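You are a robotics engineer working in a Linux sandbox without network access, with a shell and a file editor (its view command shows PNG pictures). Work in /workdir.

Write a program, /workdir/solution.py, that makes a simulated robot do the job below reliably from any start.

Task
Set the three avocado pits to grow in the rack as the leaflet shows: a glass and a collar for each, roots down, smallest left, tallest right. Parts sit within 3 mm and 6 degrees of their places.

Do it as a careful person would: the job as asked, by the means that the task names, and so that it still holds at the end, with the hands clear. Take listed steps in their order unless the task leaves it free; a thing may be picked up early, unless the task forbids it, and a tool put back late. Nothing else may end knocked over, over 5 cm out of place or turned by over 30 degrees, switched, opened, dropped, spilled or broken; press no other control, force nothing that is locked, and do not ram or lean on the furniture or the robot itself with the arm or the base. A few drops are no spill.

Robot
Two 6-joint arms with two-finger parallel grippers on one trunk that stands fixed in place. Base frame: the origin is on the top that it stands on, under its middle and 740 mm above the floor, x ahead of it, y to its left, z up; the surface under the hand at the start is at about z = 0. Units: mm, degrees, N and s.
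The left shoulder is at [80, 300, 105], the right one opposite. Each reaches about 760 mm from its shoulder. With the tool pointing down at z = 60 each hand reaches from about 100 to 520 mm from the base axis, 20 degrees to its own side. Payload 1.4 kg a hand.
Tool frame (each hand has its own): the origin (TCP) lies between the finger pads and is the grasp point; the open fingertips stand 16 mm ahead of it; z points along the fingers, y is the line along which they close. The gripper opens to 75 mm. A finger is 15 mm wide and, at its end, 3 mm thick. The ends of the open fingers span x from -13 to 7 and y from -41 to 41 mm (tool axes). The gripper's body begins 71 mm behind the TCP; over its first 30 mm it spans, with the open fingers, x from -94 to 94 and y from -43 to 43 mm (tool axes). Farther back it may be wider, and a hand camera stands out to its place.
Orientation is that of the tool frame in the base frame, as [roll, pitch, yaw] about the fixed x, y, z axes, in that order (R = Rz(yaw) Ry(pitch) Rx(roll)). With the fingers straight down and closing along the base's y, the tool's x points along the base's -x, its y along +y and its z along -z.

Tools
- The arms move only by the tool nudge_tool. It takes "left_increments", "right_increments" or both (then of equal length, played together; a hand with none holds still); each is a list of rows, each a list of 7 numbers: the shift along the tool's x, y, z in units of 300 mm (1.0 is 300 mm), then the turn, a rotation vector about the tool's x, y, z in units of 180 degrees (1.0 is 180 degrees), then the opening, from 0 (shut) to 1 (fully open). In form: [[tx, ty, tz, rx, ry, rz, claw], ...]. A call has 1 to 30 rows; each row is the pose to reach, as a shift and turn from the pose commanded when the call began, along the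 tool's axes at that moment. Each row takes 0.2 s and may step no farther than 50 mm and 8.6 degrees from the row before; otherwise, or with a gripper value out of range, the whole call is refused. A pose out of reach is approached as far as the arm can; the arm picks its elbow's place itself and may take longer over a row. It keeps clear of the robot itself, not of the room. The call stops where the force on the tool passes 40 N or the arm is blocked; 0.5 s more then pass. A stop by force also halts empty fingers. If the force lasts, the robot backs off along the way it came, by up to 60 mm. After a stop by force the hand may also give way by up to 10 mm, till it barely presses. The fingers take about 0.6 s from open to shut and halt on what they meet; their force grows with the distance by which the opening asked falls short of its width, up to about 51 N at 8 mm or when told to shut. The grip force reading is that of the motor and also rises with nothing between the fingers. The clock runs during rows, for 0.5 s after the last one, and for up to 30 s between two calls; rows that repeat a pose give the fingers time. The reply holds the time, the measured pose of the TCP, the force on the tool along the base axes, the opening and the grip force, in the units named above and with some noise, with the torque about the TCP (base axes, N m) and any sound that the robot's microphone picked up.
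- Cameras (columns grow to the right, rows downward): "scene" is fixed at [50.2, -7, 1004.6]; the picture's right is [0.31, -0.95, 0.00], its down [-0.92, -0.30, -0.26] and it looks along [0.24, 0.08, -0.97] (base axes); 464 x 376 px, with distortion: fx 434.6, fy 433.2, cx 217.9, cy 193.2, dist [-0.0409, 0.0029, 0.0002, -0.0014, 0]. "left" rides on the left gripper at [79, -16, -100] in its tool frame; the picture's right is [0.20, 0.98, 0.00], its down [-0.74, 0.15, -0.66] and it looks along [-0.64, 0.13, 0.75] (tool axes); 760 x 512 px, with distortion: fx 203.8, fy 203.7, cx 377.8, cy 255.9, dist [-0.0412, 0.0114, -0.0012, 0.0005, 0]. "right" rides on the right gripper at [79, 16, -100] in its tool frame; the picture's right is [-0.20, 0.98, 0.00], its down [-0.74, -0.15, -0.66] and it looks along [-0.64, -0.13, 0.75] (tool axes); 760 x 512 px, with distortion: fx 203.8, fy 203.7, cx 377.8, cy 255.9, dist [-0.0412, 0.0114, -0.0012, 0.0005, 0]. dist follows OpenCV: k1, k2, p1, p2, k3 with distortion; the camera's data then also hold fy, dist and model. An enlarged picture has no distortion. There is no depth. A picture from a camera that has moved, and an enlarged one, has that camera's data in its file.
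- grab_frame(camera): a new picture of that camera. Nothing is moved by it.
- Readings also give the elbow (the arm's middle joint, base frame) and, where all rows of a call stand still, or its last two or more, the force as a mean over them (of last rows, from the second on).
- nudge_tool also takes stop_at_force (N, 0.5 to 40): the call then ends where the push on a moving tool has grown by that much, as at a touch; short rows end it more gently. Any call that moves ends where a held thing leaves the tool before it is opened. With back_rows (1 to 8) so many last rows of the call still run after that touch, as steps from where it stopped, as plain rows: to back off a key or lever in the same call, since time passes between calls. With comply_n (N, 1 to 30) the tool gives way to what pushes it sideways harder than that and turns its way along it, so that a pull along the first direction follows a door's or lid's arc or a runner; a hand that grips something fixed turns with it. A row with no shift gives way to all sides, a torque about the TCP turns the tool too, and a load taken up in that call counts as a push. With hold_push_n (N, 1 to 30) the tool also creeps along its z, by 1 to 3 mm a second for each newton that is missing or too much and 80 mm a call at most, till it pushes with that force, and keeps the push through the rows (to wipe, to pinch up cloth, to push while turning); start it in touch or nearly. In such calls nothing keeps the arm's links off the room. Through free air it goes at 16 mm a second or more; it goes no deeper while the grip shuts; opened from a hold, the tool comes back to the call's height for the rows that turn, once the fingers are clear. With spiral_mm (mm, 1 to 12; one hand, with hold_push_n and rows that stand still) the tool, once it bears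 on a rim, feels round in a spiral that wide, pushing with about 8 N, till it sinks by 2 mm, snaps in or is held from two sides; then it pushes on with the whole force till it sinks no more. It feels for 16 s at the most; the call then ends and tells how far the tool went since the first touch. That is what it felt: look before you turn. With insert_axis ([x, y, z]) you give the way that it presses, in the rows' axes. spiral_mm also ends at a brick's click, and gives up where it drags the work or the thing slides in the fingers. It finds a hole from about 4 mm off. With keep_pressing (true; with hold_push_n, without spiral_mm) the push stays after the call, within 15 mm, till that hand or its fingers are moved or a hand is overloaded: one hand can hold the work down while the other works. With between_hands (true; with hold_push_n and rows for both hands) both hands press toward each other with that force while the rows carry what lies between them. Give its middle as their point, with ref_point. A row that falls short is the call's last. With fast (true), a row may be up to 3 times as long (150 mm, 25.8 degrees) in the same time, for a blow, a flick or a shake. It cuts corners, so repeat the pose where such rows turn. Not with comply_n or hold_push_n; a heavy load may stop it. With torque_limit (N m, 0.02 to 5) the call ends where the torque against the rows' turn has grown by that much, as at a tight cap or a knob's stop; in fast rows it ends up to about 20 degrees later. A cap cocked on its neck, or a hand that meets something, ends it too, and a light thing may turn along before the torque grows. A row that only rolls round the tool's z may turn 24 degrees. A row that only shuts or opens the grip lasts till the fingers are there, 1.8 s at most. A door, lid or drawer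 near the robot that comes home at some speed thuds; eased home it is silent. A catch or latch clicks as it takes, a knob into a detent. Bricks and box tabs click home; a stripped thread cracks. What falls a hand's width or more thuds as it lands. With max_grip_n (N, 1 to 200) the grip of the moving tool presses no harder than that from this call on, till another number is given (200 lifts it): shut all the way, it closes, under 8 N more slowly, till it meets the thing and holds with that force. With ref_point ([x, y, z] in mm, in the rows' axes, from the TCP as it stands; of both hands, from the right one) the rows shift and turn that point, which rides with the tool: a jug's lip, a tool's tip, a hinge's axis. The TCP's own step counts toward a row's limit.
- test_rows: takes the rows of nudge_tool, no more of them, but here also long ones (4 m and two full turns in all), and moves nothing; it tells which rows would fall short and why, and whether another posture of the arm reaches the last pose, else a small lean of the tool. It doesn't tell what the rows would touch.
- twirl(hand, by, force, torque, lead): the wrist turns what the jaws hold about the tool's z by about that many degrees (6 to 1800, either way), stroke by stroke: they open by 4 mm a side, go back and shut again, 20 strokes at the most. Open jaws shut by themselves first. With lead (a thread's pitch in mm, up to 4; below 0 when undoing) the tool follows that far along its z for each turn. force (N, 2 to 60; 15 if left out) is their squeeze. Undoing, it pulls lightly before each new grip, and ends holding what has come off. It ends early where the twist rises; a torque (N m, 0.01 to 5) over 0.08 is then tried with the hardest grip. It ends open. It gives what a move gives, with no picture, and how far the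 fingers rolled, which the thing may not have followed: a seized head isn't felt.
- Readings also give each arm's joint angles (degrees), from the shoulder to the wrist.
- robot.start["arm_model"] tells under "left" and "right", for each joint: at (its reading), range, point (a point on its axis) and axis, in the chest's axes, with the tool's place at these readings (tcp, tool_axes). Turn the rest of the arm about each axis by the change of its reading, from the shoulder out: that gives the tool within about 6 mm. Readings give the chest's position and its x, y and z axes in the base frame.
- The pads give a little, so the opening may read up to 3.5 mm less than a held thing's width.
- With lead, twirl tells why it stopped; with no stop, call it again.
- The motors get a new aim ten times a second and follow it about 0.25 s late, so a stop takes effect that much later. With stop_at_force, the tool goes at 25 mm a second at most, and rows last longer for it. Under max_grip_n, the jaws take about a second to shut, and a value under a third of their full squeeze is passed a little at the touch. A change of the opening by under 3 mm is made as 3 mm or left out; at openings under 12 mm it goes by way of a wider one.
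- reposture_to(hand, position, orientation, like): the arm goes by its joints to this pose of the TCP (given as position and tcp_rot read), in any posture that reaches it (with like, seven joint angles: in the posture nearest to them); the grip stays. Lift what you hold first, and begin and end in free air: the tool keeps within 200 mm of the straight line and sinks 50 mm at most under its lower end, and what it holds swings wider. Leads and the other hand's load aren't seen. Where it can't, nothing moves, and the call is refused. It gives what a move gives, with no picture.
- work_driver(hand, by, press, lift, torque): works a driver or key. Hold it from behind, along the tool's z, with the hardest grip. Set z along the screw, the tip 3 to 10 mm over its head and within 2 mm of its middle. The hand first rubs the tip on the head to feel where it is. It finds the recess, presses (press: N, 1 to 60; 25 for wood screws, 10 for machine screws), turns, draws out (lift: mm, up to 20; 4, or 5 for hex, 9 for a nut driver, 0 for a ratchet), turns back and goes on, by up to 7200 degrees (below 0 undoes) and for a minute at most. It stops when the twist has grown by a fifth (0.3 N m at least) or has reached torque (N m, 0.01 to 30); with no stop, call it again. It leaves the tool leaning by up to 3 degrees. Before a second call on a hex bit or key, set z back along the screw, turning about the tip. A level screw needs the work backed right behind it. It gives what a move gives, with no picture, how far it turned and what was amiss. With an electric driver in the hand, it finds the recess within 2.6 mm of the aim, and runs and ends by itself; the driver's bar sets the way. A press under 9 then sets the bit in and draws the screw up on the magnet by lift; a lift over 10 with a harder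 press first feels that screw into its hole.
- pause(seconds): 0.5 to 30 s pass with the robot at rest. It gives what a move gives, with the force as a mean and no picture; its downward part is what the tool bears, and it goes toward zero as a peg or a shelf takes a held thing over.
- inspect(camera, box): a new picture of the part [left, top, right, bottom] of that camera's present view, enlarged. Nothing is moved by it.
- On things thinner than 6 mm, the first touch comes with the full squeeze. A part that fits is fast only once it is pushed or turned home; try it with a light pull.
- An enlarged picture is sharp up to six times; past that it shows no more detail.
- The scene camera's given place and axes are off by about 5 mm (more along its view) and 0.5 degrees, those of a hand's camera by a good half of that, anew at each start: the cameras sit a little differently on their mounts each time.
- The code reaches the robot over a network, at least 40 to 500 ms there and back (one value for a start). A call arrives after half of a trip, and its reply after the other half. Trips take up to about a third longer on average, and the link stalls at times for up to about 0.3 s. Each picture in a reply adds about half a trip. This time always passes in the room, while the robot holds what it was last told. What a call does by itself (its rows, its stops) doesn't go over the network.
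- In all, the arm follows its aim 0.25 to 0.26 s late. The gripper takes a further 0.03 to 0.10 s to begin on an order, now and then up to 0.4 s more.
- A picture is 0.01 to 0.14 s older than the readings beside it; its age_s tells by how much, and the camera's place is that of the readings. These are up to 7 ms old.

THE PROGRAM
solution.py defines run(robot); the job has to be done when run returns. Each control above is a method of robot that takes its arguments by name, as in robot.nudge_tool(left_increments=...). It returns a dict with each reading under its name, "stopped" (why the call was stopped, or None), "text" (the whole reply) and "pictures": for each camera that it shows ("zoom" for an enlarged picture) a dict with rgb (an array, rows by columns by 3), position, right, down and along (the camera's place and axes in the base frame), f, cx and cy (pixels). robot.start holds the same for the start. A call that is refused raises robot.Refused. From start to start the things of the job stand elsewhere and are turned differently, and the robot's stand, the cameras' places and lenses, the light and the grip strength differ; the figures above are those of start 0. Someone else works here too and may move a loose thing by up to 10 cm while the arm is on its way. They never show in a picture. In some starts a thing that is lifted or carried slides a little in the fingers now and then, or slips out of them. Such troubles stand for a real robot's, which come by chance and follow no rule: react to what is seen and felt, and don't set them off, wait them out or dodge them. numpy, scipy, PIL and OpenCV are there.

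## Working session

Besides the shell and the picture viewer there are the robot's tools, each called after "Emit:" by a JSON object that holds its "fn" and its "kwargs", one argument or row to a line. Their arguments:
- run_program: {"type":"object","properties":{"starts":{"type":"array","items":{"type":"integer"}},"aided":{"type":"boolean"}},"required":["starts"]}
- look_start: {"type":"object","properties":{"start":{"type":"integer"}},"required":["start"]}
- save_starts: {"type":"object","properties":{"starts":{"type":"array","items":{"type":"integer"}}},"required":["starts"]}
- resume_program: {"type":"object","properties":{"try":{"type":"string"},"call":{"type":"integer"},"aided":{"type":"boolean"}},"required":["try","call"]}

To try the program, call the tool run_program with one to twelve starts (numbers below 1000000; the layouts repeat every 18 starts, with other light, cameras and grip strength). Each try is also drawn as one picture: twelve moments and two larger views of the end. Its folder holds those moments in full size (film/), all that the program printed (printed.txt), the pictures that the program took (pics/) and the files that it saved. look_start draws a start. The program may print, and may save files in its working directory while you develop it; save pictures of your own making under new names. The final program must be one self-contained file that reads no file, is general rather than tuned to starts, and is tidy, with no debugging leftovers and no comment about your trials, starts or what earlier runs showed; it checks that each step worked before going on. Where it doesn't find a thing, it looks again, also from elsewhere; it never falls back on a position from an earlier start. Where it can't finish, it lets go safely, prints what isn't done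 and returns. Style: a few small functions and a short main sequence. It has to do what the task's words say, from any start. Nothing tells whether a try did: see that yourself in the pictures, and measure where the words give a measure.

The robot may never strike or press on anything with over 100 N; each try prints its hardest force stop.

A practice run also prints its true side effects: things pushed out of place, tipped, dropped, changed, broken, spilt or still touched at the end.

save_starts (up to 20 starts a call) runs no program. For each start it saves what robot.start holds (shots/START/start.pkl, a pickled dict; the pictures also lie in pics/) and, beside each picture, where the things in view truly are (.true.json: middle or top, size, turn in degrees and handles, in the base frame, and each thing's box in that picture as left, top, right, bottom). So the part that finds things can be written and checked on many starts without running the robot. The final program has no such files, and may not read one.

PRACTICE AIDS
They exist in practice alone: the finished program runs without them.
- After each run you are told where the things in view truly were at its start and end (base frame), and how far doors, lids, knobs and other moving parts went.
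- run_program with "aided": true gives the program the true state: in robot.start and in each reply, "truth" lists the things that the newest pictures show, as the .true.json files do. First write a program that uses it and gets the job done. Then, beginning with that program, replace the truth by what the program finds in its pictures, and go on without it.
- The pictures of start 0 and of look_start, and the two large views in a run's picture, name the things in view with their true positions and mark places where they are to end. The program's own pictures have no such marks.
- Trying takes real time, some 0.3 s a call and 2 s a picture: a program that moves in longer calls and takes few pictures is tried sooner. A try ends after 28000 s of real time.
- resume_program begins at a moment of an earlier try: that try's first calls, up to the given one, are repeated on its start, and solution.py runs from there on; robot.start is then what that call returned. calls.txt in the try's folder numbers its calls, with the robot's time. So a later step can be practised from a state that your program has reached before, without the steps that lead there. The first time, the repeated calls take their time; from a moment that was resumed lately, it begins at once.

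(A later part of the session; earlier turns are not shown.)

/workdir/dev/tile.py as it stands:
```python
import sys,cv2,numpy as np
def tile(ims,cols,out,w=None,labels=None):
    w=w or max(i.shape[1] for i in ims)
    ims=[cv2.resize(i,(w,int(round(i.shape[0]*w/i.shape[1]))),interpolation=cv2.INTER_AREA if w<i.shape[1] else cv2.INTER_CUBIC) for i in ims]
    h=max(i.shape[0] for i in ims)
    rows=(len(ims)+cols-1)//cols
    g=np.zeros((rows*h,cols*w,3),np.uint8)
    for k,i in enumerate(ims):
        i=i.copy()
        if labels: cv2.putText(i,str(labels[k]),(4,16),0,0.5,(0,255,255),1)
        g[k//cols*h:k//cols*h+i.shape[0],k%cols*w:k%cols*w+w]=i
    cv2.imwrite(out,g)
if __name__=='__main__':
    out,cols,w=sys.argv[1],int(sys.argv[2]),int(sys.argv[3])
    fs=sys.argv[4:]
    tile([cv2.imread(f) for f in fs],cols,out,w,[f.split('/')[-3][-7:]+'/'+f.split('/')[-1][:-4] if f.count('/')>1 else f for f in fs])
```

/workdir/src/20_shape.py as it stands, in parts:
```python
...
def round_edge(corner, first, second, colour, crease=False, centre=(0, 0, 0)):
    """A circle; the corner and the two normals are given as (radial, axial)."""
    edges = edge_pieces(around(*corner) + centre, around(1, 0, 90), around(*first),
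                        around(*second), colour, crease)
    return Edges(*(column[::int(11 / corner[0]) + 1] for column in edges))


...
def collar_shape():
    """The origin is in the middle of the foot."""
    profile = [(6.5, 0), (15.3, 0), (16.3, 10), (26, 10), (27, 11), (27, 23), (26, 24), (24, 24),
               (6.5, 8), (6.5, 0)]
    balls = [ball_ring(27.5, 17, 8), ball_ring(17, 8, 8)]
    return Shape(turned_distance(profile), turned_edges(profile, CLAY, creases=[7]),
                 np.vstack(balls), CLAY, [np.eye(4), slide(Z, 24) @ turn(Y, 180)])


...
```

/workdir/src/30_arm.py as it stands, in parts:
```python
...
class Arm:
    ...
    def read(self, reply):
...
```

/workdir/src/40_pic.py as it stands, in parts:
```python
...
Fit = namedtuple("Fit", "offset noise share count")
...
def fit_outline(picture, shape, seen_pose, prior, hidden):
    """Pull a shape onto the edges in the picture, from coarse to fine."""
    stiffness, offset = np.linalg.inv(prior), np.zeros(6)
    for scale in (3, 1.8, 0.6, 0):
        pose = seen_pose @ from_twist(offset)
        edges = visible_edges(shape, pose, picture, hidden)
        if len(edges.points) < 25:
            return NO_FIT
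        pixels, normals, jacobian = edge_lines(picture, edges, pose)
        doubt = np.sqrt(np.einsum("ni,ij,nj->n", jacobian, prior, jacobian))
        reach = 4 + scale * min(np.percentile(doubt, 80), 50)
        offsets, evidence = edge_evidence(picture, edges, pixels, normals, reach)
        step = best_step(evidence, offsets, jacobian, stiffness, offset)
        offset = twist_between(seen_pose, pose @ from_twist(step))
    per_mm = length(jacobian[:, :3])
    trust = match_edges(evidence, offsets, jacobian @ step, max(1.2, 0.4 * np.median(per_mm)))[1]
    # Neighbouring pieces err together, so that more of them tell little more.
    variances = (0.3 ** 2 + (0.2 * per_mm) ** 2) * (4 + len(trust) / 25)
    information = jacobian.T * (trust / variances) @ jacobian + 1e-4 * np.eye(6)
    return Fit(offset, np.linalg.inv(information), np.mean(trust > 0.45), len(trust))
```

```bash
cd /workdir && cat src/70_find.py src/80_job.py
```

```text
# ---------------------------------------------------------------------- finding

TABLE = np.mgrid[20:720:6, -750:750:6, 0:1].reshape(3, -1).T.astype(float)
RAISED, LOOKOUT = (0, -10, 85, 72, 90, 0), (0, -15, 80, 82, 60, 80)
ON_TABLE = np.array([4, 4, 0.3, 0.5, 0.5, 5])


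def mask_known(cell, picture):
    """Which pixels show neither an arm nor a thing that has been found."""
    mask, eye = np.ones(picture.rgb.shape[:2], np.float32), inverse(picture.pose)
    for thing in cell.things(but=cell.leaflet):
        seen = moved(eye, outline_points(thing))
        if np.all(seen[:, Z] > 0):
            hull = cv2.convexHull(picture.project(seen).astype(np.int32))
            cv2.fillConvexPoly(mask, hull, 0)
    for arm in cell.arms:
        centres, radii = arm.balls(picture.joints[arm], arm.felt_gap)
        for centre, radius in zip(moved(eye, centres), radii):
            if centre[Z] > radius + 25:
                size = int(radius * picture.focal[0] / centre[Z])
                cv2.circle(mask, picture.project(centre).astype(int).tolist(), size, 0, -1)
    return cv2.erode(mask, np.ones((5, 5)))


def likeness(picture, colour):
    """How well each pixel has this hue and about this strength of colour, from 0 to 1."""
    tint = chroma(cv2.blur(picture.rgb, (3, 3))) @ (1, 1j) / complex(*colour[:2])
    return (passes(np.abs(tint) / 0.35) * (1 - passes(np.abs(tint) / 2))
            * (1 - passes(np.abs(np.angle(tint)) / (0.6 if colour == GLASS else 0.22))))


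def marks(shape):
    """Some points just within a shape's edges, and as many just outside them."""
    edges = shape.edges
    chosen = np.flatnonzero((edges.colours == shape.colour).all(1))
    chosen = np.random.default_rng(0).permutation(chosen)[:100]
    outward = unit(edges.normals[chosen].sum(1))
    return np.vstack([edges.points[chosen] + step * outward for step in (-4, 8)])


def likely_poses(cell, pictures, shape):
    """For each spot where the pictures agree on the shape's colour, its best rests there."""
    layers = [np.dstack([likeness(picture, shape.colour), np.ones(picture.size[::-1])])
              * mask_known(cell, picture)[..., None] for picture in pictures]

    def coloured(points):
        total = 0
        for picture, layer in zip(pictures, layers):
            pixels = picture.project(moved(inverse(picture.pose), points)).astype(np.float32)
            total += cv2.remap(layer, pixels, None, cv2.INTER_NEAREST).mean(1)
        return total[:, 0] / (total[:, 1] + 0.2)

    points, scores = marks(shape), np.zeros((len(shape.rests), len(TABLE)))
    for score, rest in zip(scores, shape.rests):
        inside, outside = np.split(moved(rest, points), 2)
        likely = coloured(TABLE[:, None] + inside[:6]) > 0.3
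        if likely.any():
            score[likely] = (coloured(TABLE[likely, None] + inside)
                             - coloured(TABLE[likely, None] + outside))
    if cell.leaflet.known:
        scores[:, cell.leaflet.distance(TABLE) < 0] = 0
    while scores.max() > 0.15:
        near = length(TABLE - TABLE[scores.max(0).argmax()]) < 36
        yield [shift(TABLE[np.argmax(score * near)]) @ shape.rests[index]
               for index in np.argsort(-scores[:, near].max(1))
               if (score := scores[index])[near].max() > 0.8 * scores.max()]
        scores[:, near] = 0


def cameras_of(cell):
    return [arm.camera for arm in cell.arms] + [cell.scene]


def best_camera(cell, points):
    """The camera that has the nearest, steepest and freest sight of these points."""
    def merit(camera):
        eye, seen = camera.pose()[:3, 3], moved(inverse(camera.pose()), points)
        shown = camera.view.contains(camera.view.project(seen)) & ~hidden_from(cell, eye, points)
        return shown.mean() ** 3 * camera.view.focal[0] * eye[Z] / length(seen.mean(0)) ** 2
    return max(cameras_of(cell), key=merit)


def identify(cell, family, poses):
    """Look closely at a spot, and put there the thing of the family that fits best."""
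    shapes = {thing.name: thing.shape for thing in family}
    points = moved(np.array(poses), family[-1].shape.edges.points[::40]).reshape(-1, 3)
    camera = best_camera(cell, points[::len(poses)])
    picture = close_picture(cell, camera, points, 30)
    if not picture:
        return
    fits = []
    jacobian = cell.estimate.jacobian(lambda: inverse(camera.pose()) @ shift(poses[0][:3, 3]),
                                      camera.blocks())
    doubt = cell.estimate.spread_of(jacobian) + np.diag((1.5 * ON_TABLE) ** 2)
    for name, pose in product(shapes, poses):
        axes = np.kron(np.eye(2), pose[:3, :3])
        seen_pose = inverse(camera.pose()) @ pose
        fit = fit_outline(picture, shapes[name], seen_pose, axes.T @ doubt @ axes,
                          hidden_in(cell, camera))
        fits.append((fit.count * (fit.share - 0.55), fit.share, name, pose))
    _, share, name, pose = max(fits, key=lambda entry: entry[0])
    for thing in family:
        if thing.name == name and not thing.known and share > 0.7:
            thing.put(pose, ON_TABLE)
            if (observe(cell, picture, thing) or 0) < FOUND:
                thing.forget()
            return


def find(cell, pictures, family):
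    if not all(thing.known for thing in family):
        for poses in islice(likely_poses(cell, pictures, family[0].shape), len(family) + 2):
            identify(cell, family, poses)
            if all(thing.known for thing in family):
                return


def overview(cell, camera):
    """A wide picture, with the camera's place checked against the rack."""
    if cell.rack.known:
        look(cell, camera, [cell.rack], 50)
    picture = Picture(cell.robot.grab_frame(camera=camera.name)["pictures"][camera.name], camera)
    picture.joints = {arm: arm.joints for arm in cell.arms}
    return picture


def find_rack(cell):
    for lean in (0, -20, 20):
        for arm in cell.arms:
            follow(cell, arm, np.array([arm.joints, RAISED, np.add(LOOKOUT, (lean, 0, 0, 0, 0, 0))]), 30)
        find(cell, [overview(cell, camera) for camera in cameras_of(cell)], [cell.rack])
        if cell.rack.known:
            pictures = [overview(cell, camera) for camera in cameras_of(cell)]
            for poses in likely_poses(cell, pictures, cell.leaflet.shape):
                cell.leaflet.put(poses[0], ON_TABLE)
                return
    raise Setback("the rack and its leaflet aren't to be seen")


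def find_parts(cell):
    """Look over the table, from ever other places, until all parts are found."""
    pictures = []
    for scatter in (0, 60, 100, 100, 140):
        if all(part.known for part in cell.parts):
            return
        for arm in cell.arms:
            target = cell.rack.pose()[:3, 3] + (0, 170 * arm.side, 0)
            target[:2] += cell.random.normal(0, scatter, 2)
            eye = target + (0, 60 * arm.side, 400) + cell.random.normal(0, scatter, 3) * (1, 1, 0.3)
            go_and_face(cell, arm, target + around(150, 20)[::4], eye)
        pictures += [overview(cell, camera) for camera in cameras_of(cell)]
        for colour in (SEED, CLAY, GLASS):
            find(cell, pictures[-6:], [part for part in cell.parts if part.shape.colour == colour])


def lettering(cell, picture, side):
    """How much more the rack's base is streaked under the holes than between them."""
    x, z = np.meshgrid(np.arange(-126, 126, 0.5), np.arange(7, 15))
    points = moved(cell.rack.pose(), np.stack([x, np.full(x.shape, 45 * side), z], -1))
    seen = moved(inverse(picture.camera.pose()), points)
    strip = np.log(picture.sample(picture.project(seen)).sum(-1) + 1)
    streaks = (ndimage.gaussian_filter(strip, 1) - ndimage.gaussian_filter(strip, (1, 6))) ** 2
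    shown = picture.contains(picture.project(seen[4])) & ~hidden_in(cell, picture.camera)(seen[4])
    off_hole = np.abs((x[0] + HOLE_PITCH / 2) % HOLE_PITCH - HOLE_PITCH / 2)
    under, between = shown & (off_hole < 22), shown & (off_hole > 33)
    if under.sum() < 80 or between.sum() < 25:
        raise Setback("a side of the rack isn't to be seen")
    return np.sqrt(np.median(streaks.mean(0)[under]) / np.median(streaks.mean(0)[between]))


def find_front(cell):
    """Left and right are as seen from the labelled side; turn the rack's frame to suit."""
    scores = []
    for side in (-1, 1):
        strip = moved(cell.rack.pose(), [(x, 47 * side, 11) for x in range(-120, 121, 20)])
        eye = moved(cell.rack.pose(), [(0, 220 * side, 200)])[0]
        arm = min(cell.arms, key=lambda arm: length(arm.foot[:3, 3] - eye) + cell.random.normal(0, 50))
        go_and_face(cell, arm, strip, eye)
        picture = close_picture(cell, arm.camera, outline_points(cell.rack), 25)
        observe(cell, picture, cell.rack)
        scores.append(lettering(cell, picture, side))
    cell.rack.local = cell.rack.local @ turn(Z, 180 * np.argmax(scores))
    cell.front_known = True


def find_all(cell):
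    if not cell.leaflet.known:
        find_rack(cell)
    find_parts(cell)
    if not cell.front_known:
        find_front(cell)


# --------------------------------------------------------------- choosing grips

AZIMUTHS = turn(Z, np.arange(0, 360, 10))
STANDOFF, HOVER, LIFT = 65, 30, 60

# grip: the tool pose in the part's frame. goal: the tool pose when the part is in place.
Plan = namedtuple("Plan", "cost arm part grip goal")


def next_place(cell):
    """Where the part of the present step belongs."""
    step = len(cell.placed)
    return cell.rack.pose() @ shift((HOLE_PITCH * (step % 3 - 1), 0, cell.parts[step].kind.seat))


def stance_costs(cell, arm, part, tools, gap):
    """How tight it is to pass through all these tool poses; inf where it can't be done."""
    joints = arm.solve(np.array(tools))
    margin = joint_margin(joints).min(0)
    able, costs = margin > 2, np.full(margin.shape, np.inf)
    room = clearances(cell, arm, joints[:, able], gap, part, alone=True).min(0)
    tightness = np.exp(-room / 10).sum(-1) + 40 / margin[able]
    costs[able] = np.where(room.min(-1) > 0, tightness, np.inf)
    return costs


def taking_gap(part):
    return min(part.kind.width + 22, FULL_GAP)


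def leaving_gap(part):
    return part.kind.width + 14


def backed_off(tool):
    return slide(Z, 15) @ tool @ slide(Z, -55)


def picking_costs(cell, arm, part, tools):
    passed = [tools @ slide(Z, -short) for short in (0, STANDOFF / 2, STANDOFF)]
    return stance_costs(cell, arm, part, passed + [slide(Z, LIFT) @ tools], taking_gap(part))


def placing_costs(cell, arm, part, tools):
    passed = [slide(Z, height) @ tools for height in (part.kind.drop + 1, part.kind.depth + HOVER)]
    return stance_costs(cell, arm, part, passed + [backed_off(tools)], leaving_gap(part))


def plan_move(cell, part, start, place):
    """The best way to take a part from one pose to another, turned any way about its axis."""
    plans = []
    for arm in cell.arms:
        grips = AZIMUTHS[:, None] @ part.kind.grips
        picking = picking_costs(cell, arm, part, start @ grips)
        placing = placing_costs(cell, arm, part, place @ grips)
        costs = picking.min(0) + placing.min(0) + 0.7 * np.arange(len(part.kind.grips))
        best = np.argmin(costs)
        plans.append(Plan(costs[best], arm, part, grips[np.argmin(picking[:, best]), best],
                          place @ grips[np.argmin(placing[:, best]), best]))
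    return cheapest(plans)


def cheapest(plans):
    return min(plans, key=lambda plan: plan.cost)


# ---------------------------------------------------------- picking and placing

IN_HAND = np.array([2, 1, 2, 3, 4, 3])


def look_all_round(cell, things):
    """Look with every camera; tells for each thing whether most that could saw it."""
    answers = zip(*[look(cell, camera, things) for camera in cameras_of(cell)])
    return [seen.count(True) >= max(1, seen.count(False)) for seen in answers]


def stand_by(cell, arm, part, tools):
    """Move the other arm out of the way of these tool poses, to watch the last from the side."""
    postures = arm.solve(np.array(tools))
    other = cell.other(arm)
    points = moved(next_place(cell) @ slide(Z, part.kind.depth), part.shape.balls[:, :3])
    middle = points.mean(0)
    across = unit(tools[-1][:3, Y] * (1, 1, 0))
    across *= np.sign(across @ (other.foot[:3, 3] - middle))
    go_and_face(cell, other, points, middle + 280 * across + (0, 0, 120), subdivided(postures, 2))


def pick(cell, arm, part, grip):
    """Look, close in, look again, grip the part and lift it."""
    arm.gap = taking_gap(part)
    travel(cell, arm, arm.solve(part.pose() @ grip @ slide(Z, -STANDOFF)))
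    for short, tolerance in ((35, 3), (6, 1.5)):
        if not look(cell, arm.camera, [part])[0]:
            part.forget()
            raise Setback(f"the {part.name} isn't where it was")
        settle(cell, arm, part.pose() @ grip @ slide(Z, -short), tolerance)
    settle(cell, arm, part.pose() @ grip, 1.2)
    set_fingers(cell, arm, 0, max_grip_n=part.kind.force)
    way_up = LIFT * np.eye(3)[Z]
    if part.carrier is cell.rack:
        way_up = (part.kind.depth + HOVER) * part.pose()[:3, Z]
    in_hand = inverse(arm.pose()) @ part.pose()
    part.put(arm.pose() @ slide(Y, -(in_hand @ grip)[Y, 3]) @ in_hand, IN_HAND, arm)
    arm.held = part
    check_hold(arm)
    glide(cell, arm, shift(way_up) @ arm.pose())
    look_all_round(cell, [part])


def check_hold(arm):
    part = arm.held
    if abs(arm.felt_gap - part.kind.width + 1) > 6:
        arm.held = None
        part.forget()
        raise Setback(f"the {part.name} isn't in the fingers")


def put_in(cell, arm):
    """Carry the held part over its place, line it up by sight, lower it and let it go."""
    part, kind = arm.held, arm.held.kind

    def tool_for(height, azimuth):
        return next_place(cell) @ slide(Z, height) @ azimuth @ inverse(part.pose()) @ arm.pose()

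    def line_up(height):
        check_hold(arm)
        if not all(look_all_round(cell, [cell.rack, part])):
            raise Setback(f"the {part.name} and the rack don't show as expected")
        entering = moved(inverse(arm.pose()) @ part.pose(), [(0, 0, -height * bool(kind.drop))])[0]
        settle(cell, arm, tool_for(height, azimuth), 0.7 if kind.drop else 0.5, entering)

    costs = placing_costs(cell, arm, part, tool_for(2, AZIMUTHS))
    if costs.min() == np.inf:
        raise Setback(f"the {part.name} can't be placed as it is held")
    azimuth = AZIMUTHS[np.argmin(costs)]
    over = tool_for(kind.depth + HOVER, azimuth)
    stand_by(cell, arm, part, [arm.pose(), backed_off(tool_for(0, azimuth)), over])
    travel(cell, arm, arm.solve(over))
    line_up(kind.depth + 7)
    line_up(kind.depth + 3)
    if kind.drop:
        lower(cell, arm, tool_for(kind.drop + 5, azimuth))
        line_up(kind.drop + 2)
        settle(cell, arm, tool_for(kind.drop, azimuth), 0.8)
    else:
        lower(cell, arm, tool_for(-2, azimuth))
    let_go(cell, arm, next_place(cell), spread(1, 3), cell.rack)


def lower(cell, arm, tool):
    """Go down slowly, and come back up if something is in the way."""
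    start = arm.pose()
    way = twist_between(start, tool)
    line = start @ from_twist(np.outer(np.linspace(0, 1, min(int(length(way) / 4), 28) + 2)[1:], way))
    send(cell, arm, arm.reading_at(arm.solve(line)), stop_at_force=18)
    check_hold(arm)
    if arm.pose()[Z, 3] - tool[Z, 3] > 7:
        glide(cell, arm, slide(Z, HOVER) @ start)
        raise Setback(f"the {arm.held.name} doesn't go in")


def let_go(cell, arm, pose, freedom, carrier=None):
    part, arm.held = arm.held, None
    part.put(pose, freedom, carrier)
    set_fingers(cell, arm, leaving_gap(part))
    glide(cell, arm, backed_off(arm.pose()))


def check_place(cell, arm, part):
    """Make sure that the part sits in its place; in doubt, look from elsewhere."""
    place = next_place(cell)
    for looker in (None, arm, cell.other(arm)):
        if looker:
            towards = unit((looker.foot - place)[:3, 3] * (1, 1, 0))
            points = moved(place, part.shape.balls[:, :3])
            go_and_face(cell, looker, points + (0, 0, 30), points.mean(0) + 200 * towards + (0, 0, 110))
        seen = look_all_round(cell, [cell.rack, part])[1]
        error = inverse(next_place(cell)) @ part.pose()
        if seen and length(error[:3, 3]) < 2.3 and tilt(error) < 4.5:
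            return
    if not seen:
        part.forget()
    raise Setback(f"the {part.name} doesn't sit in its place")


def do_step(cell):
    kind, place = cell.parts[len(cell.placed)].kind, next_place(cell)
    parts = [part for part in cell.parts
             if part.kind is kind and part.known and part not in cell.placed]
    if not parts:
        raise Setback(f"no {kind.name} is to be seen")
    parts = [part for part in parts if part.carrier] or parts
    _, arm, part, grip, goal = plan = cheapest(plan_move(cell, part, part.pose(), place)
                                               for part in parts)
    if part.carrier in cell.arms:
        arm = part.carrier
    elif plan.cost == np.inf:
        raise Setback(f"no grip takes the {kind.name} to its place")
    else:
        stand_by(cell, arm, part, [part.pose() @ grip, slide(Z, kind.depth + HOVER) @ goal])
        pick(cell, arm, part, grip)
    put_in(cell, arm)
    check_place(cell, arm, part)
    cell.placed.append(part)


def recover(cell):
    """After a setback: open empty hands and raise low ones."""
    for arm in cell.arms:
        with suppress(Setback):
            if arm.held:
                check_hold(arm)
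        with suppress(Setback):
            if not arm.held and not arm.gap:
                set_fingers(cell, arm, FULL_GAP)
            for _ in range(int((165 - arm.pose()[Z, 3]) / 30)):
                glide(cell, arm, slide(Z, 30) @ arm.pose())


def withdraw(cell):
    for arm in cell.arms * 2:
        with suppress(Setback):
            if length(arm.joints - RAISED) > 10:
                travel(cell, arm, np.array(RAISED))


def run(robot):
    cell = Cell(robot)
    for _ in range(8):
        try:
            find_all(cell)
            while len(cell.placed) < len(cell.parts):
                do_step(cell)
            break
        except Setback as setback:
            print(f"Setback: {setback}.")
            recover(cell)
    withdraw(cell)
    missing = [part.name for part in cell.parts if part not in cell.placed]
    print("Not in place: " + ", ".join(missing) if missing else "All parts are in place.")
```

```bash
cd /workdir && cat dev/hooks.py dev/build.py dev/lg.py dev/rp.py dev/t3.py; ls runs | tail -20
```

```text
# ---- development hooks
import pickle as _pk, time as _time, os as _os, traceback as _tb, sys as _sys
np.set_printoptions(precision=1, suppress=True, linewidth=170)
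_LOG = open('log.txt', 'w'); _N = [0]; _TRUTH = {}; _T0 = _time.time(); _CELL = []; _SIM = [0]
_os.makedirs('ov', exist_ok=True); _os.makedirs('st', exist_ok=True)
def log(*a): print('%4.0f/%3.0f/%4.0f' % (_time.time() - _T0, _time.process_time(), _SIM[0]), *a, file=_LOG, flush=True)
def _state(cell):
    names = {id(t): i for i, t in enumerate(_all(cell) + cell.arms)}
    return dict(e=cell.estimate.errors.copy(), c=cell.estimate.covariance.copy(),
                things=[(t.local, t.freedom, names.get(id(t.carrier))) for t in _all(cell)],
                arms=[(a.reading, a.joints, a.felt_gap, a.gap, names.get(id(a.held))) for a in cell.arms])
def _all(cell): return [cell.scene, cell.arms[0].camera, cell.arms[1].camera, cell.rack, cell.leaflet] + cell.parts
class _Robot:
    def __init__(s, r):
        s.r = r; s.start = r.start; s.Refused = r.Refused; s.truth = r.start.get('truth')
        _pk.dump(r.start, open('st/start.pkl', 'wb'))
    def __getattr__(s, name):
        def call(**kw):
            reply = getattr(s.r, name)(**kw); _N[0] += 1
            if reply.get('time_s'): _SIM[0] = reply['time_s']
            if reply.get('pictures'):
                s.truth = reply.get('truth')
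                data = dict(list(reply['pictures'].values())[0]); data.pop('rgb')
                _pk.dump(dict(state=_state(_CELL[0]), data=data, cam=kw['camera'], truth=s.truth), open('st/%03d.pkl' % _N[0], 'wb'))
            else:
                odd = {k: v for k, v in reply.items() if v is not None and 'joints allow' not in k and not k.startswith(('left_', 'right_', 'chest', 'text', 'time_s', 'pictures', 'truth'))}
                if odd: log('   #%d' % _N[0], odd)
            return reply
        return call
_Cell = Cell
def Cell(robot):
    _CELL.append(_Cell(_Robot(robot))); return _CELL[0]
_send = send
def send(cell, arm, readings, **o):
    r = _send(cell, arm, readings, **o)
    log('  #%d' % _N[0], arm.name[0], _sys._getframe(2).f_code.co_name, len(readings), 'at', arm.pose()[:3, 3], 'err', (arm.reading - readings[-1])[:3, 3], 'F', arm.force, 'gap', arm.felt_gap, o or '')
    return r
_fit = fit_outline; _FITS = []
def fit_outline(picture, shape, pose, prior, hidden):
    f = _fit(picture, shape, pose, prior, hidden); _FITS.append((f, pose, hidden)); return f
_observe = observe
def truth_of(cell, thing):
    c = moved(thing.pose(), [(0, 0, {'glass': 45, 'collar': 12, 'rack': 41, 'split pit': -12.6, 'budding pit': -9.6, 'leafy pit': 6.7}[thing.name])])[0]
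    ts = [t for t in cell.robot.truth or [] if thing.name.split()[0] in t['name']]
    if not ts: return ''
    t = min(ts, key=lambda t: length(t['centre'] - c))
    return 'est-true %s tilt %.1f/%s' % (c - t['centre'], tilt(thing.pose()), t['tilt'])
def observe(cell, picture, thing):
    _FITS.clear(); share = _observe(cell, picture, thing)
    f, pose, hidden = max(_FITS, key=lambda t: t[0].share)
    log('   #%d' % _N[0], picture.camera.name[0], thing.name + (str(cell.parts.index(thing)) if thing in cell.parts else ''), 'share', ['%.2f' % t[0].share for t in _FITS], 'n', f.count, 'off', f.offset, truth_of(cell, thing))
    if not hasattr(picture, 'ov'): picture.ov = np.clip(picture.rgb, 0, 255).astype(np.uint8)[..., ::-1].copy(); picture.n = _N[0]
    if f.count:
        pose = pose @ from_twist(f.offset); e = visible_edges(thing.shape, pose, picture, hidden)
        for p in picture.project(moved(pose, e.points)): cv2.circle(picture.ov, tuple(np.rint(p).astype(int)), 1, (255, 0, 0) if f.share >= FOUND else (0, 0, 255), -1)
    cv2.imwrite('ov/%03d_%s.jpg' % (picture.n, picture.camera.name[0]), picture.ov)
    return share
_Setback = Setback
class Setback(_Setback):
    def __init__(s, *a):
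        super().__init__(*a); log('SETBACK', *a); _pk.dump(dict(state=_state(_CELL[0])), open('st/%03d_setback.pkl' % _N[0], 'wb'))
_lettering = lettering
def lettering(cell, picture, side):
    r = _lettering(cell, picture, side); log('LETTER #%d' % _N[0], side, '%.2f' % r); return r
_identify = identify
def identify(cell, family, poses):
    k = sum(t.known for t in family); _FITS.clear(); _identify(cell, family, poses)
    log('IDENT #%d' % _N[0], family[0].name, poses[0][:2, 3], len(poses), 'ok' if sum(t.known for t in family) > k else 'rejected %.2f' % max([0] + [f[0].share for f in _FITS]))
_do_step = do_step
def do_step(cell):
    P = cell.rack.pose(); log('STEP', len(cell.placed), 'rack', P[:2, 3], round(np.degrees(np.arctan2(P[1, 0], P[0, 0])), 1)); _do_step(cell)
_pick = pick
def pick(cell, arm, part, grip):
    log('PICK', arm.name, part.name, 'lean %.0f' % np.degrees(np.arctan2(-grip[2, 0], -grip[2, 2])), part.pose()[:3, 3]); _pick(cell, arm, part, grip)
_check_place = check_place
def check_place(cell, arm, part):
    try: _check_place(cell, arm, part)
    finally:
        if part.known: e = inverse(next_place(cell)) @ part.pose(); log('CHECK #%d' % _N[0], part.name, e[:3, 3], truth_of(cell, part) or 'tilt %.1f' % tilt(e))
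_run = run
def run(robot):
    try: _run(robot)
    except Exception: log('CRASH', _tb.format_exc())
    if robot.start.get('truth') is not None:
        ts = {}
        for c in ('scene', 'left', 'right'): ts.update({(t['name'], tuple(t['centre'])): t for t in robot.grab_frame(camera=c)['truth']})
        log('END', [(t['name'][:5], t['tilt']) for t in ts.values() if t['centre'][2] > 60 and 'leaflet' not in t['name']])
import glob,sys
src=''.join(open(f).read() for f in sorted(glob.glob('/workdir/src/*.py'))).rstrip()+'\n'
open('/workdir/dev/sol.py','w').write(src)
if len(sys.argv)>1:
    extra=''.join('\n\n'+open(f'/workdir/dev/{a}.py').read() for a in sys.argv[1:] if a!='final')
    open('/workdir/solution.py','w').write(src+extra)
"""lg.py glob regex [from to]: compact log view"""
import sys,re,glob
for d in sorted(glob.glob('/workdir/runs/'+sys.argv[1])):
    print('==',d.split('/')[-1]);n=0
    for l in open(d+'/log.txt'):
        m=re.search(r'#(\d+)',l);n=int(m[1]) if m else n
        if len(sys.argv)>3 and not int(sys.argv[3])<=n<=int(sys.argv[4]): continue
        if re.search(sys.argv[2],l):
            l=re.sub(r'^ *\d+/ *\d+/ *\d+ +','',l.rstrip());l=re.sub(r"'|share |est-true |,","",l);l=re.sub(r'off \[[^]]*\]','',l);l=re.sub(r' +',' ',l).replace('[ ','[').replace(' ]',']');print(l[:200])
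"""Load recorded pictures and states of a run."""
import pickle,glob,os,sys,json
import sol
from sol import *
from tile import tile
np.set_printoptions(precision=2,suppress=True,linewidth=170)
def allof(cell): return [cell.scene, cell.arms[0].camera, cell.arms[1].camera, cell.rack, cell.leaflet] + cell.parts
class Run:
    def __init__(s,d):
        s.d='/workdir/runs/'+d;s.start=pickle.load(open(s.d+'/st/start.pkl','rb'));s.cell=Cell(s)
        s.ns=sorted(int(os.path.basename(f)[:-4]) for f in glob.glob(s.d+'/st/*[0-9].pkl'))
        s.files=dict(zip(s.ns,sorted(glob.glob(s.d+'/pics/*.png'),key=lambda f:int(os.path.basename(f).split('_')[0]))[3:]))
    def rec(s,n): return pickle.load(open(s.d+'/st/%s.pkl'%(n if isinstance(n,str) else '%03d'%n),'rb'))
    def restore(s,n):
        r=s.rec(n);st=r['state'];c=s.cell;A=allof(c)+c.arms
        if len(st['e'])==len(c.estimate.errors): c.estimate.errors,c.estimate.covariance=st['e'],st['c']
        for t,(l,f,k) in zip(A,st['things']): t.local,t.freedom,t.carrier=l,f,None if k is None else A[k]
        for a,v in zip(c.arms,st['arms']): a.reading,a.joints,a.felt_gap,a.gap=v[:4];a.held=None if v[4] is None else A[v[4]]
        return r
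    def picture(s,n):
        r=s.rec(n);d=dict(r['data']);d['rgb']=cv2.imread(s.files[n])[...,::-1]
        return Picture(d,[c for c in allof(s.cell) if c.name==r['cam']][0])
"""Replay a run's pictures through the present vision code: t3.py run [what...]"""
from rp import *
import re,time
MID={'glass': 45, 'collar': 12, 'rack': 41, 'split pit': -12.6, 'budding pit': -9.6, 'leafy pit': 6.7}
def overlay(pic,th,pose,hidden):
    im=np.clip(pic.rgb,0,255).astype(np.uint8)[...,::-1].copy();e=visible_edges(th.shape,pose,pic,hidden)
    if len(e.points)<3: return im
    px,nr,J=edge_lines(pic,e,pose);o,ev=edge_evidence(pic,e,px,nr,4);tr=match_edges(ev,o,np.zeros(len(px)),max(1.2,.4*pic.focal[0]/pose[2,3]))[1]
    lo=px.min(0)-20;w=np.ptp(px,axis=0).max()+40;k=400/w
    im=cv2.warpAffine(im,np.array([[k,0,-lo[0]*k],[0,k,-lo[1]*k]]),(400,400),flags=cv2.INTER_CUBIC);im=np.clip(im*(170/np.percentile(im,85)),0,255).astype(np.uint8)
    for p,t,c in zip((px-lo)*k,tr,e.creases): cv2.circle(im,tuple(np.rint(p).astype(int)),1,(255,255*int(c),0) if t>.45 else (0,255*int(c),255),-1)
    return im
def replay(d,show=lambda n,th:True,cb=None,upto=9999):
    R=Run(d);c=R.cell;A=allof(c)+c.arms;last=[None]*len(A);seen={};ims={}
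    for m in re.finditer(r'#(\d+) \w ([a-z ]+?)(\d*) share',open(R.d+'/log.txt').read()): seen.setdefault(int(m[1]),[]).append((m[2],m[3]))
    fits=[];orig=sol.fit_outline
    def fo(*a): f=orig(*a);fits.append((f,a));return f
    sol.fit_outline=fo
    for n in R.ns:
        if n>upto: break
        r=R.rec(n);st=r['state']
        for a,v in zip(c.arms,st['arms']):
            a.read({a.name+'_position':v[0][:3,3],a.name+'_tcp_rot':Rotation.from_matrix(v[0][:3,:3]).as_euler('xyz',degrees=True),a.name+'_finger_gap':v[2],a.name+'_contact_force':[0,0,0]})
        for i,(l,f,k) in enumerate(st['things']):
            if i<3: continue
            if l is None: A[i].forget()
            elif last[i] is None or not np.allclose(l,last[i]):
                A[i].put(l if k is None else A[k].pose()@l,f,None if k is None else A[k])
                if i==3 and r['truth']:
                    t=[t for t in R.start['truth'] if 'rack' in t['name']][0];P=shift(t['centre'][:2]+[0])@turn(Z,t['yaw'])
                    A[i].put(P@turn(Z,180*(P[:3,0]@l[:3,0]<0)),level_spread(.3,.3));A[i].freedom=f
            last[i]=l
        pic=R.picture(n)
        for name,idx in seen.get(n,[]):
            cand=[t for t in c.things() if t.name==name]
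            if not cand: continue
            th=c.parts[int(idx)] if idx else min(cand,key=lambda t:(t.carrier not in c.arms)*999+length(pic.project(moved(inverse(pic.pose)@t.pose(),[(0,0,MID[name])]))[0]-pic.size/2))
            if not th.known: continue
            fits.clear();t0=time.time();sh=observe(c,pic,th);f,a=max(fits,key=lambda t:t[0].share)
            if cb and f.count: cb(n,pic,th,a[2]@from_twist(f.offset),f,a[4],r)
            if show(n,th) and f.count:
                m=moved(th.pose(),[(0,0,MID[name])])[0];ts=[t for t in r['truth'] or [] if name.split()[0] in t['name']];tx=''
                if ts: t=min(ts,key=lambda t:length(t['centre']-m));tx='err %s tilt %.1f/%s'%(' '.join('%.1f'%x for x in m-t['centre']),tilt(th.pose()),t['tilt'])
                print(n,pic.camera.name[0],name[:5],'/'.join('%.2f'%t[0].share for t in fits),f.count,'off %.1f %.1f'%(length(f.offset[:3]),length(f.offset[3:5])),tx if name!='rack' else '')
                ims['%d%s %s %.2f'%(n,pic.camera.name[0],name[:5],f.share)]=overlay(pic,th,a[2]@from_twist(f.offset),a[4])
    sol.fit_outline=orig
    return R,ims
if __name__=='__main__':
    ns=[int(a) for a in sys.argv[2:] if a.isdigit()];ks=[a for a in sys.argv[2:] if not a.isdigit()]
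    R,ims=replay(sys.argv[1],lambda n,th:(not ns or n in ns) and (not ks or any(k in th.name for k in ks)),upto=max(ns or [9999]))
    ks=list(ims)[:15];tile([ims[k] for k in ks],min(5,len(ks)),'view/a.png',w=360,labels=ks)
002_start1
003_start0
004_start0
005_start0
005_start17
006_start0
006_start17
007_start0
008_start0
009_start1
009_start17
009_start2
```

```bash
cd /workdir && sed -i 's/~hidden_in(cell, picture.camera)(seen\[4\])$/~hidden_in(cell, picture.camera)(seen[4])[0]/' src/70_find.py && python3 dev/build.py hooks && python3 dev/lg.py '009*' 'IDENT|collar' ; rm -f view/a.png; python3 dev/t3.py 009_start17 collar
```

```text
== 009_start1
IDENT #6 rack [278. -186.] 1 ok
IDENT #21 split pit [254. -444.] 24 ok
IDENT #22 split pit [326. -360.] 24 ok
IDENT #23 split pit [446. -384.] 24 ok
#24 l collar3 [0.85] n 117 [5.4 -1.9 -0.1] tilt 0.6/0
IDENT #24 collar [422. 48.] 1 ok
#25 l collar4 [0.72 0.72 0.72] n 120 [4.4 -5.4 -0.1] tilt 0.9/0
IDENT #25 collar [200. -36.] 1 ok
#26 l collar5 [0.86] n 87 [2.7 -2.5 -0.] tilt 0.5/0
IDENT #26 collar [338. 138.] 1 ok
IDENT #27 glass [422. -36.] 3 ok
IDENT #28 glass [488. -102.] 3 rejected 0.53
IDENT #29 glass [290. 30.] 2 ok
IDENT #30 glass [350. -24.] 2 rejected 0.21
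IDENT #31 glass [266. 60.] 3 rejected 0.26
IDENT #40 glass [530. 66.] 1 ok
== 009_start17
IDENT #6 rack [290. -18.] 2 ok
IDENT #21 split pit [242. -222.] 24 ok
IDENT #22 split pit [356. -258.] 24 ok
IDENT #23 split pit [152. -222.] 24 ok
IDENT #24 collar [296. 294.] 1 rejected 0.66
#25 l collar3 [0.77 0.76 0.77] n 116 [-4.2 3.6 -0.] tilt 0.6/0
IDENT #25 collar [140. 42.] 1 ok
#26 l collar4 [0.84] n 88 [-4.7 4.4 -0.] tilt 0.4/0
IDENT #26 collar [164. 186.] 2 ok
IDENT #27 collar [314. 654.] 1 rejected 0.27
IDENT #28 glass [398. 66.] 2 ok
IDENT #29 glass [416. 258.] 3 ok
IDENT #30 glass [326. 210.] 1 ok
#38 l collar5 [0.84] n 69 [-9.2 5.1 0.1] tilt 179.9/0
IDENT #38 collar [296. 294.] 1 ok
== 009_start2
IDENT #6 rack [374. 0.] 1 ok
IDENT #21 split pit [284. -210.] 24 ok
IDENT #22 split pit [158. -192.] 24 ok
IDENT #23 split pit [452. -234.] 24 ok
#24 l collar3 [0.75 0.75 0.77] n 117 [0.6 -1.8 0.] tilt 0.5/0
IDENT #24 collar [176. 90.] 1 ok
#25 s collar4 [0.77 0.78 0.82] n 119 [3.1 -1.1 -0.] tilt 0.8/0
IDENT #25 collar [320. 300.] 2 ok
#26 s collar5 [0.79 0.80 0.82] n 120 [3.5 -0.3 -0.] tilt 0.7/0
IDENT #26 collar [230. 312.] 2 ok
IDENT #27 glass [398. 300.] 1 ok
IDENT #28 glass [374. 222.] 1 ok
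IDENT #29 glass [326. 300.] 3 rejected 0.16
IDENT #30 glass [452. 354.] 3 rejected 0.23
IDENT #31 glass [272. 204.] 1 okTraceback (most recent call last):
  File "/workdir/dev/t3.py", line 51, in <module>
    ks=list(ims)[:15];tile([ims[k] for k in ks],min(5,len(ks)),'view/a.png',w=360,labels=ks)
                      ~~~~^^^^^^^^^^^^^^^^^^^^^^^^^^^^^^^^^^^^^^^^^^^^^^^^^^^^^^^^^^^^^^^^^^
  File "/workdir/dev/tile.py", line 5, in tile
    h=max(i.shape[0] for i in ims)
ValueError: max() iterable argument is empty
```

```bash
cd /workdir && ls runs/009_start17/pics | head -50 | tr '\n' ' '; ls runs/009_start17/ov | tr '\n' ' '; rm -f view/a.png; python3 dev/tile.py view/a.png 3 640 runs/009_start17/ov/025* runs/009_start17/ov/026* runs/009_start17/ov/038* runs/009_start1/ov/025* runs/009_start2/ov/024* runs/009_start2/ov/025*
```

```text
000_left.json 000_left.png 000_right.json 000_right.png 000_scene.json 000_scene.png 004_left.json 004_left.png 005_right.json 005_right.png 007_scene.json 007_scene.png 008_zoom.json 008_zoom.png 009_zoom.json 009_zoom.png 010_left.json 010_left.png 011_zoom.json 011_zoom.png 012_right.json 012_right.png 013_zoom.json 013_zoom.png 014_scene.json 014_scene.png 018_zoom.json 018_zoom.png 019_left.json 019_left.png 020_zoom.json 020_zoom.png 021_right.json 021_right.png 022_zoom.json 022_zoom.png 023_scene.json 023_scene.png 024_zoom.json 024_zoom.png 025_zoom.json 025_zoom.png 027_zoom.json 027_zoom.png 028_zoom.json 028_zoom.png 030_zoom.json 030_zoom.png 031_zoom.json 031_zoom.png 006_l.jpg 007_l.jpg 009_r.jpg 011_s.jpg 015_l.jpg 017_r.jpg 019_s.jpg 021_r.jpg 022_r.jpg 023_r.jpg 025_l.jpg 026_l.jpg 028_s.jpg 029_l.jpg 030_l.jpg 034_r.jpg 036_s.jpg 038_l.jpg 040_l.jpg 
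```

View /workdir/view/a.png

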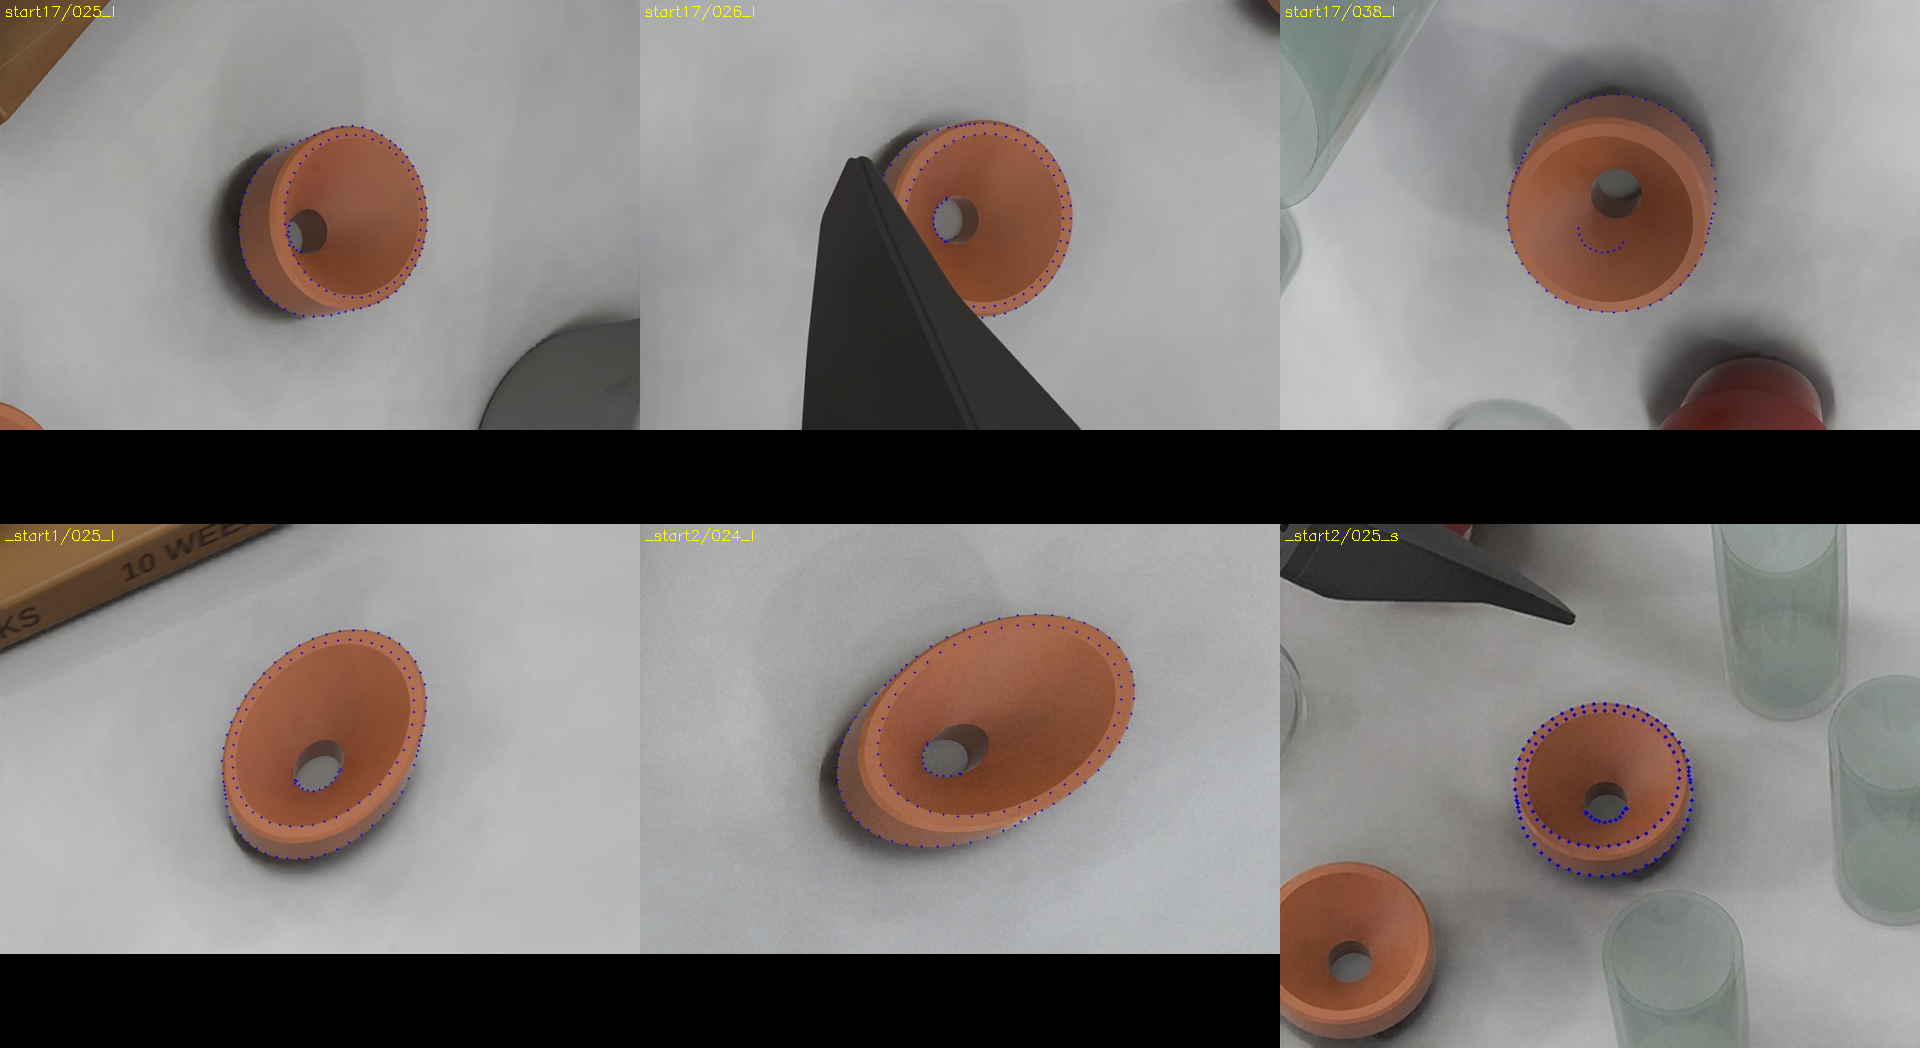

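```bash
cd /workdir && python3 - <<'E'
import re
def sub(f,a,b):
    s=open(f).read(); assert s.count(a)==1,(f,a,s.count(a)); open(f,'w').write(s.replace(a,b))
sub('src/20_shape.py','''    profile = [(6.5, 0), (15.3, 0), (16.3, 10), (26, 10), (27, 11), (27, 23), (26, 24), (24, 24),
               (6.5, 8), (6.5, 0)]''','''    profile = [(6.5, 4), (6.5, 0), (15.3, 0), (16.3, 10), (26, 10), (27, 11), (27, 23), (26, 24),
               (24, 24), (6.5, 8), (6.5, 4)]''')
sub('src/20_shape.py','creases=[7]','creases=[8]')
sub('src/20_shape.py','int(11 / corner[0])','int(6 / corner[0])')
sub('src/40_pic.py','''    return Fit(offset, np.linalg.inv(information), np.mean(trust > 0.45), len(trust))''',
'''    share = np.average(trust > 0.45, weights=np.where(edges.creases, 0.3, 1))
    return Fit(offset, np.linalg.inv(information), share, len(trust))''')
E
cat > dev/ed.py <<'E'
def sub(f,a,b):
    import glob
    f=glob.glob('/workdir/src/%s*'%f)[0] if f[0].isdigit() else '/workdir/'+f
    s=open(f).read(); assert s.count(a)==1,(f,a,s.count(a)); open(f,'w').write(s.replace(a,b))
E
python3 dev/build.py hooks; nproc; free -g | head -2
```

```text
2
               total        used        free      shared  buff/cache   available
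Mem:               3           0           3           0           0           3
```

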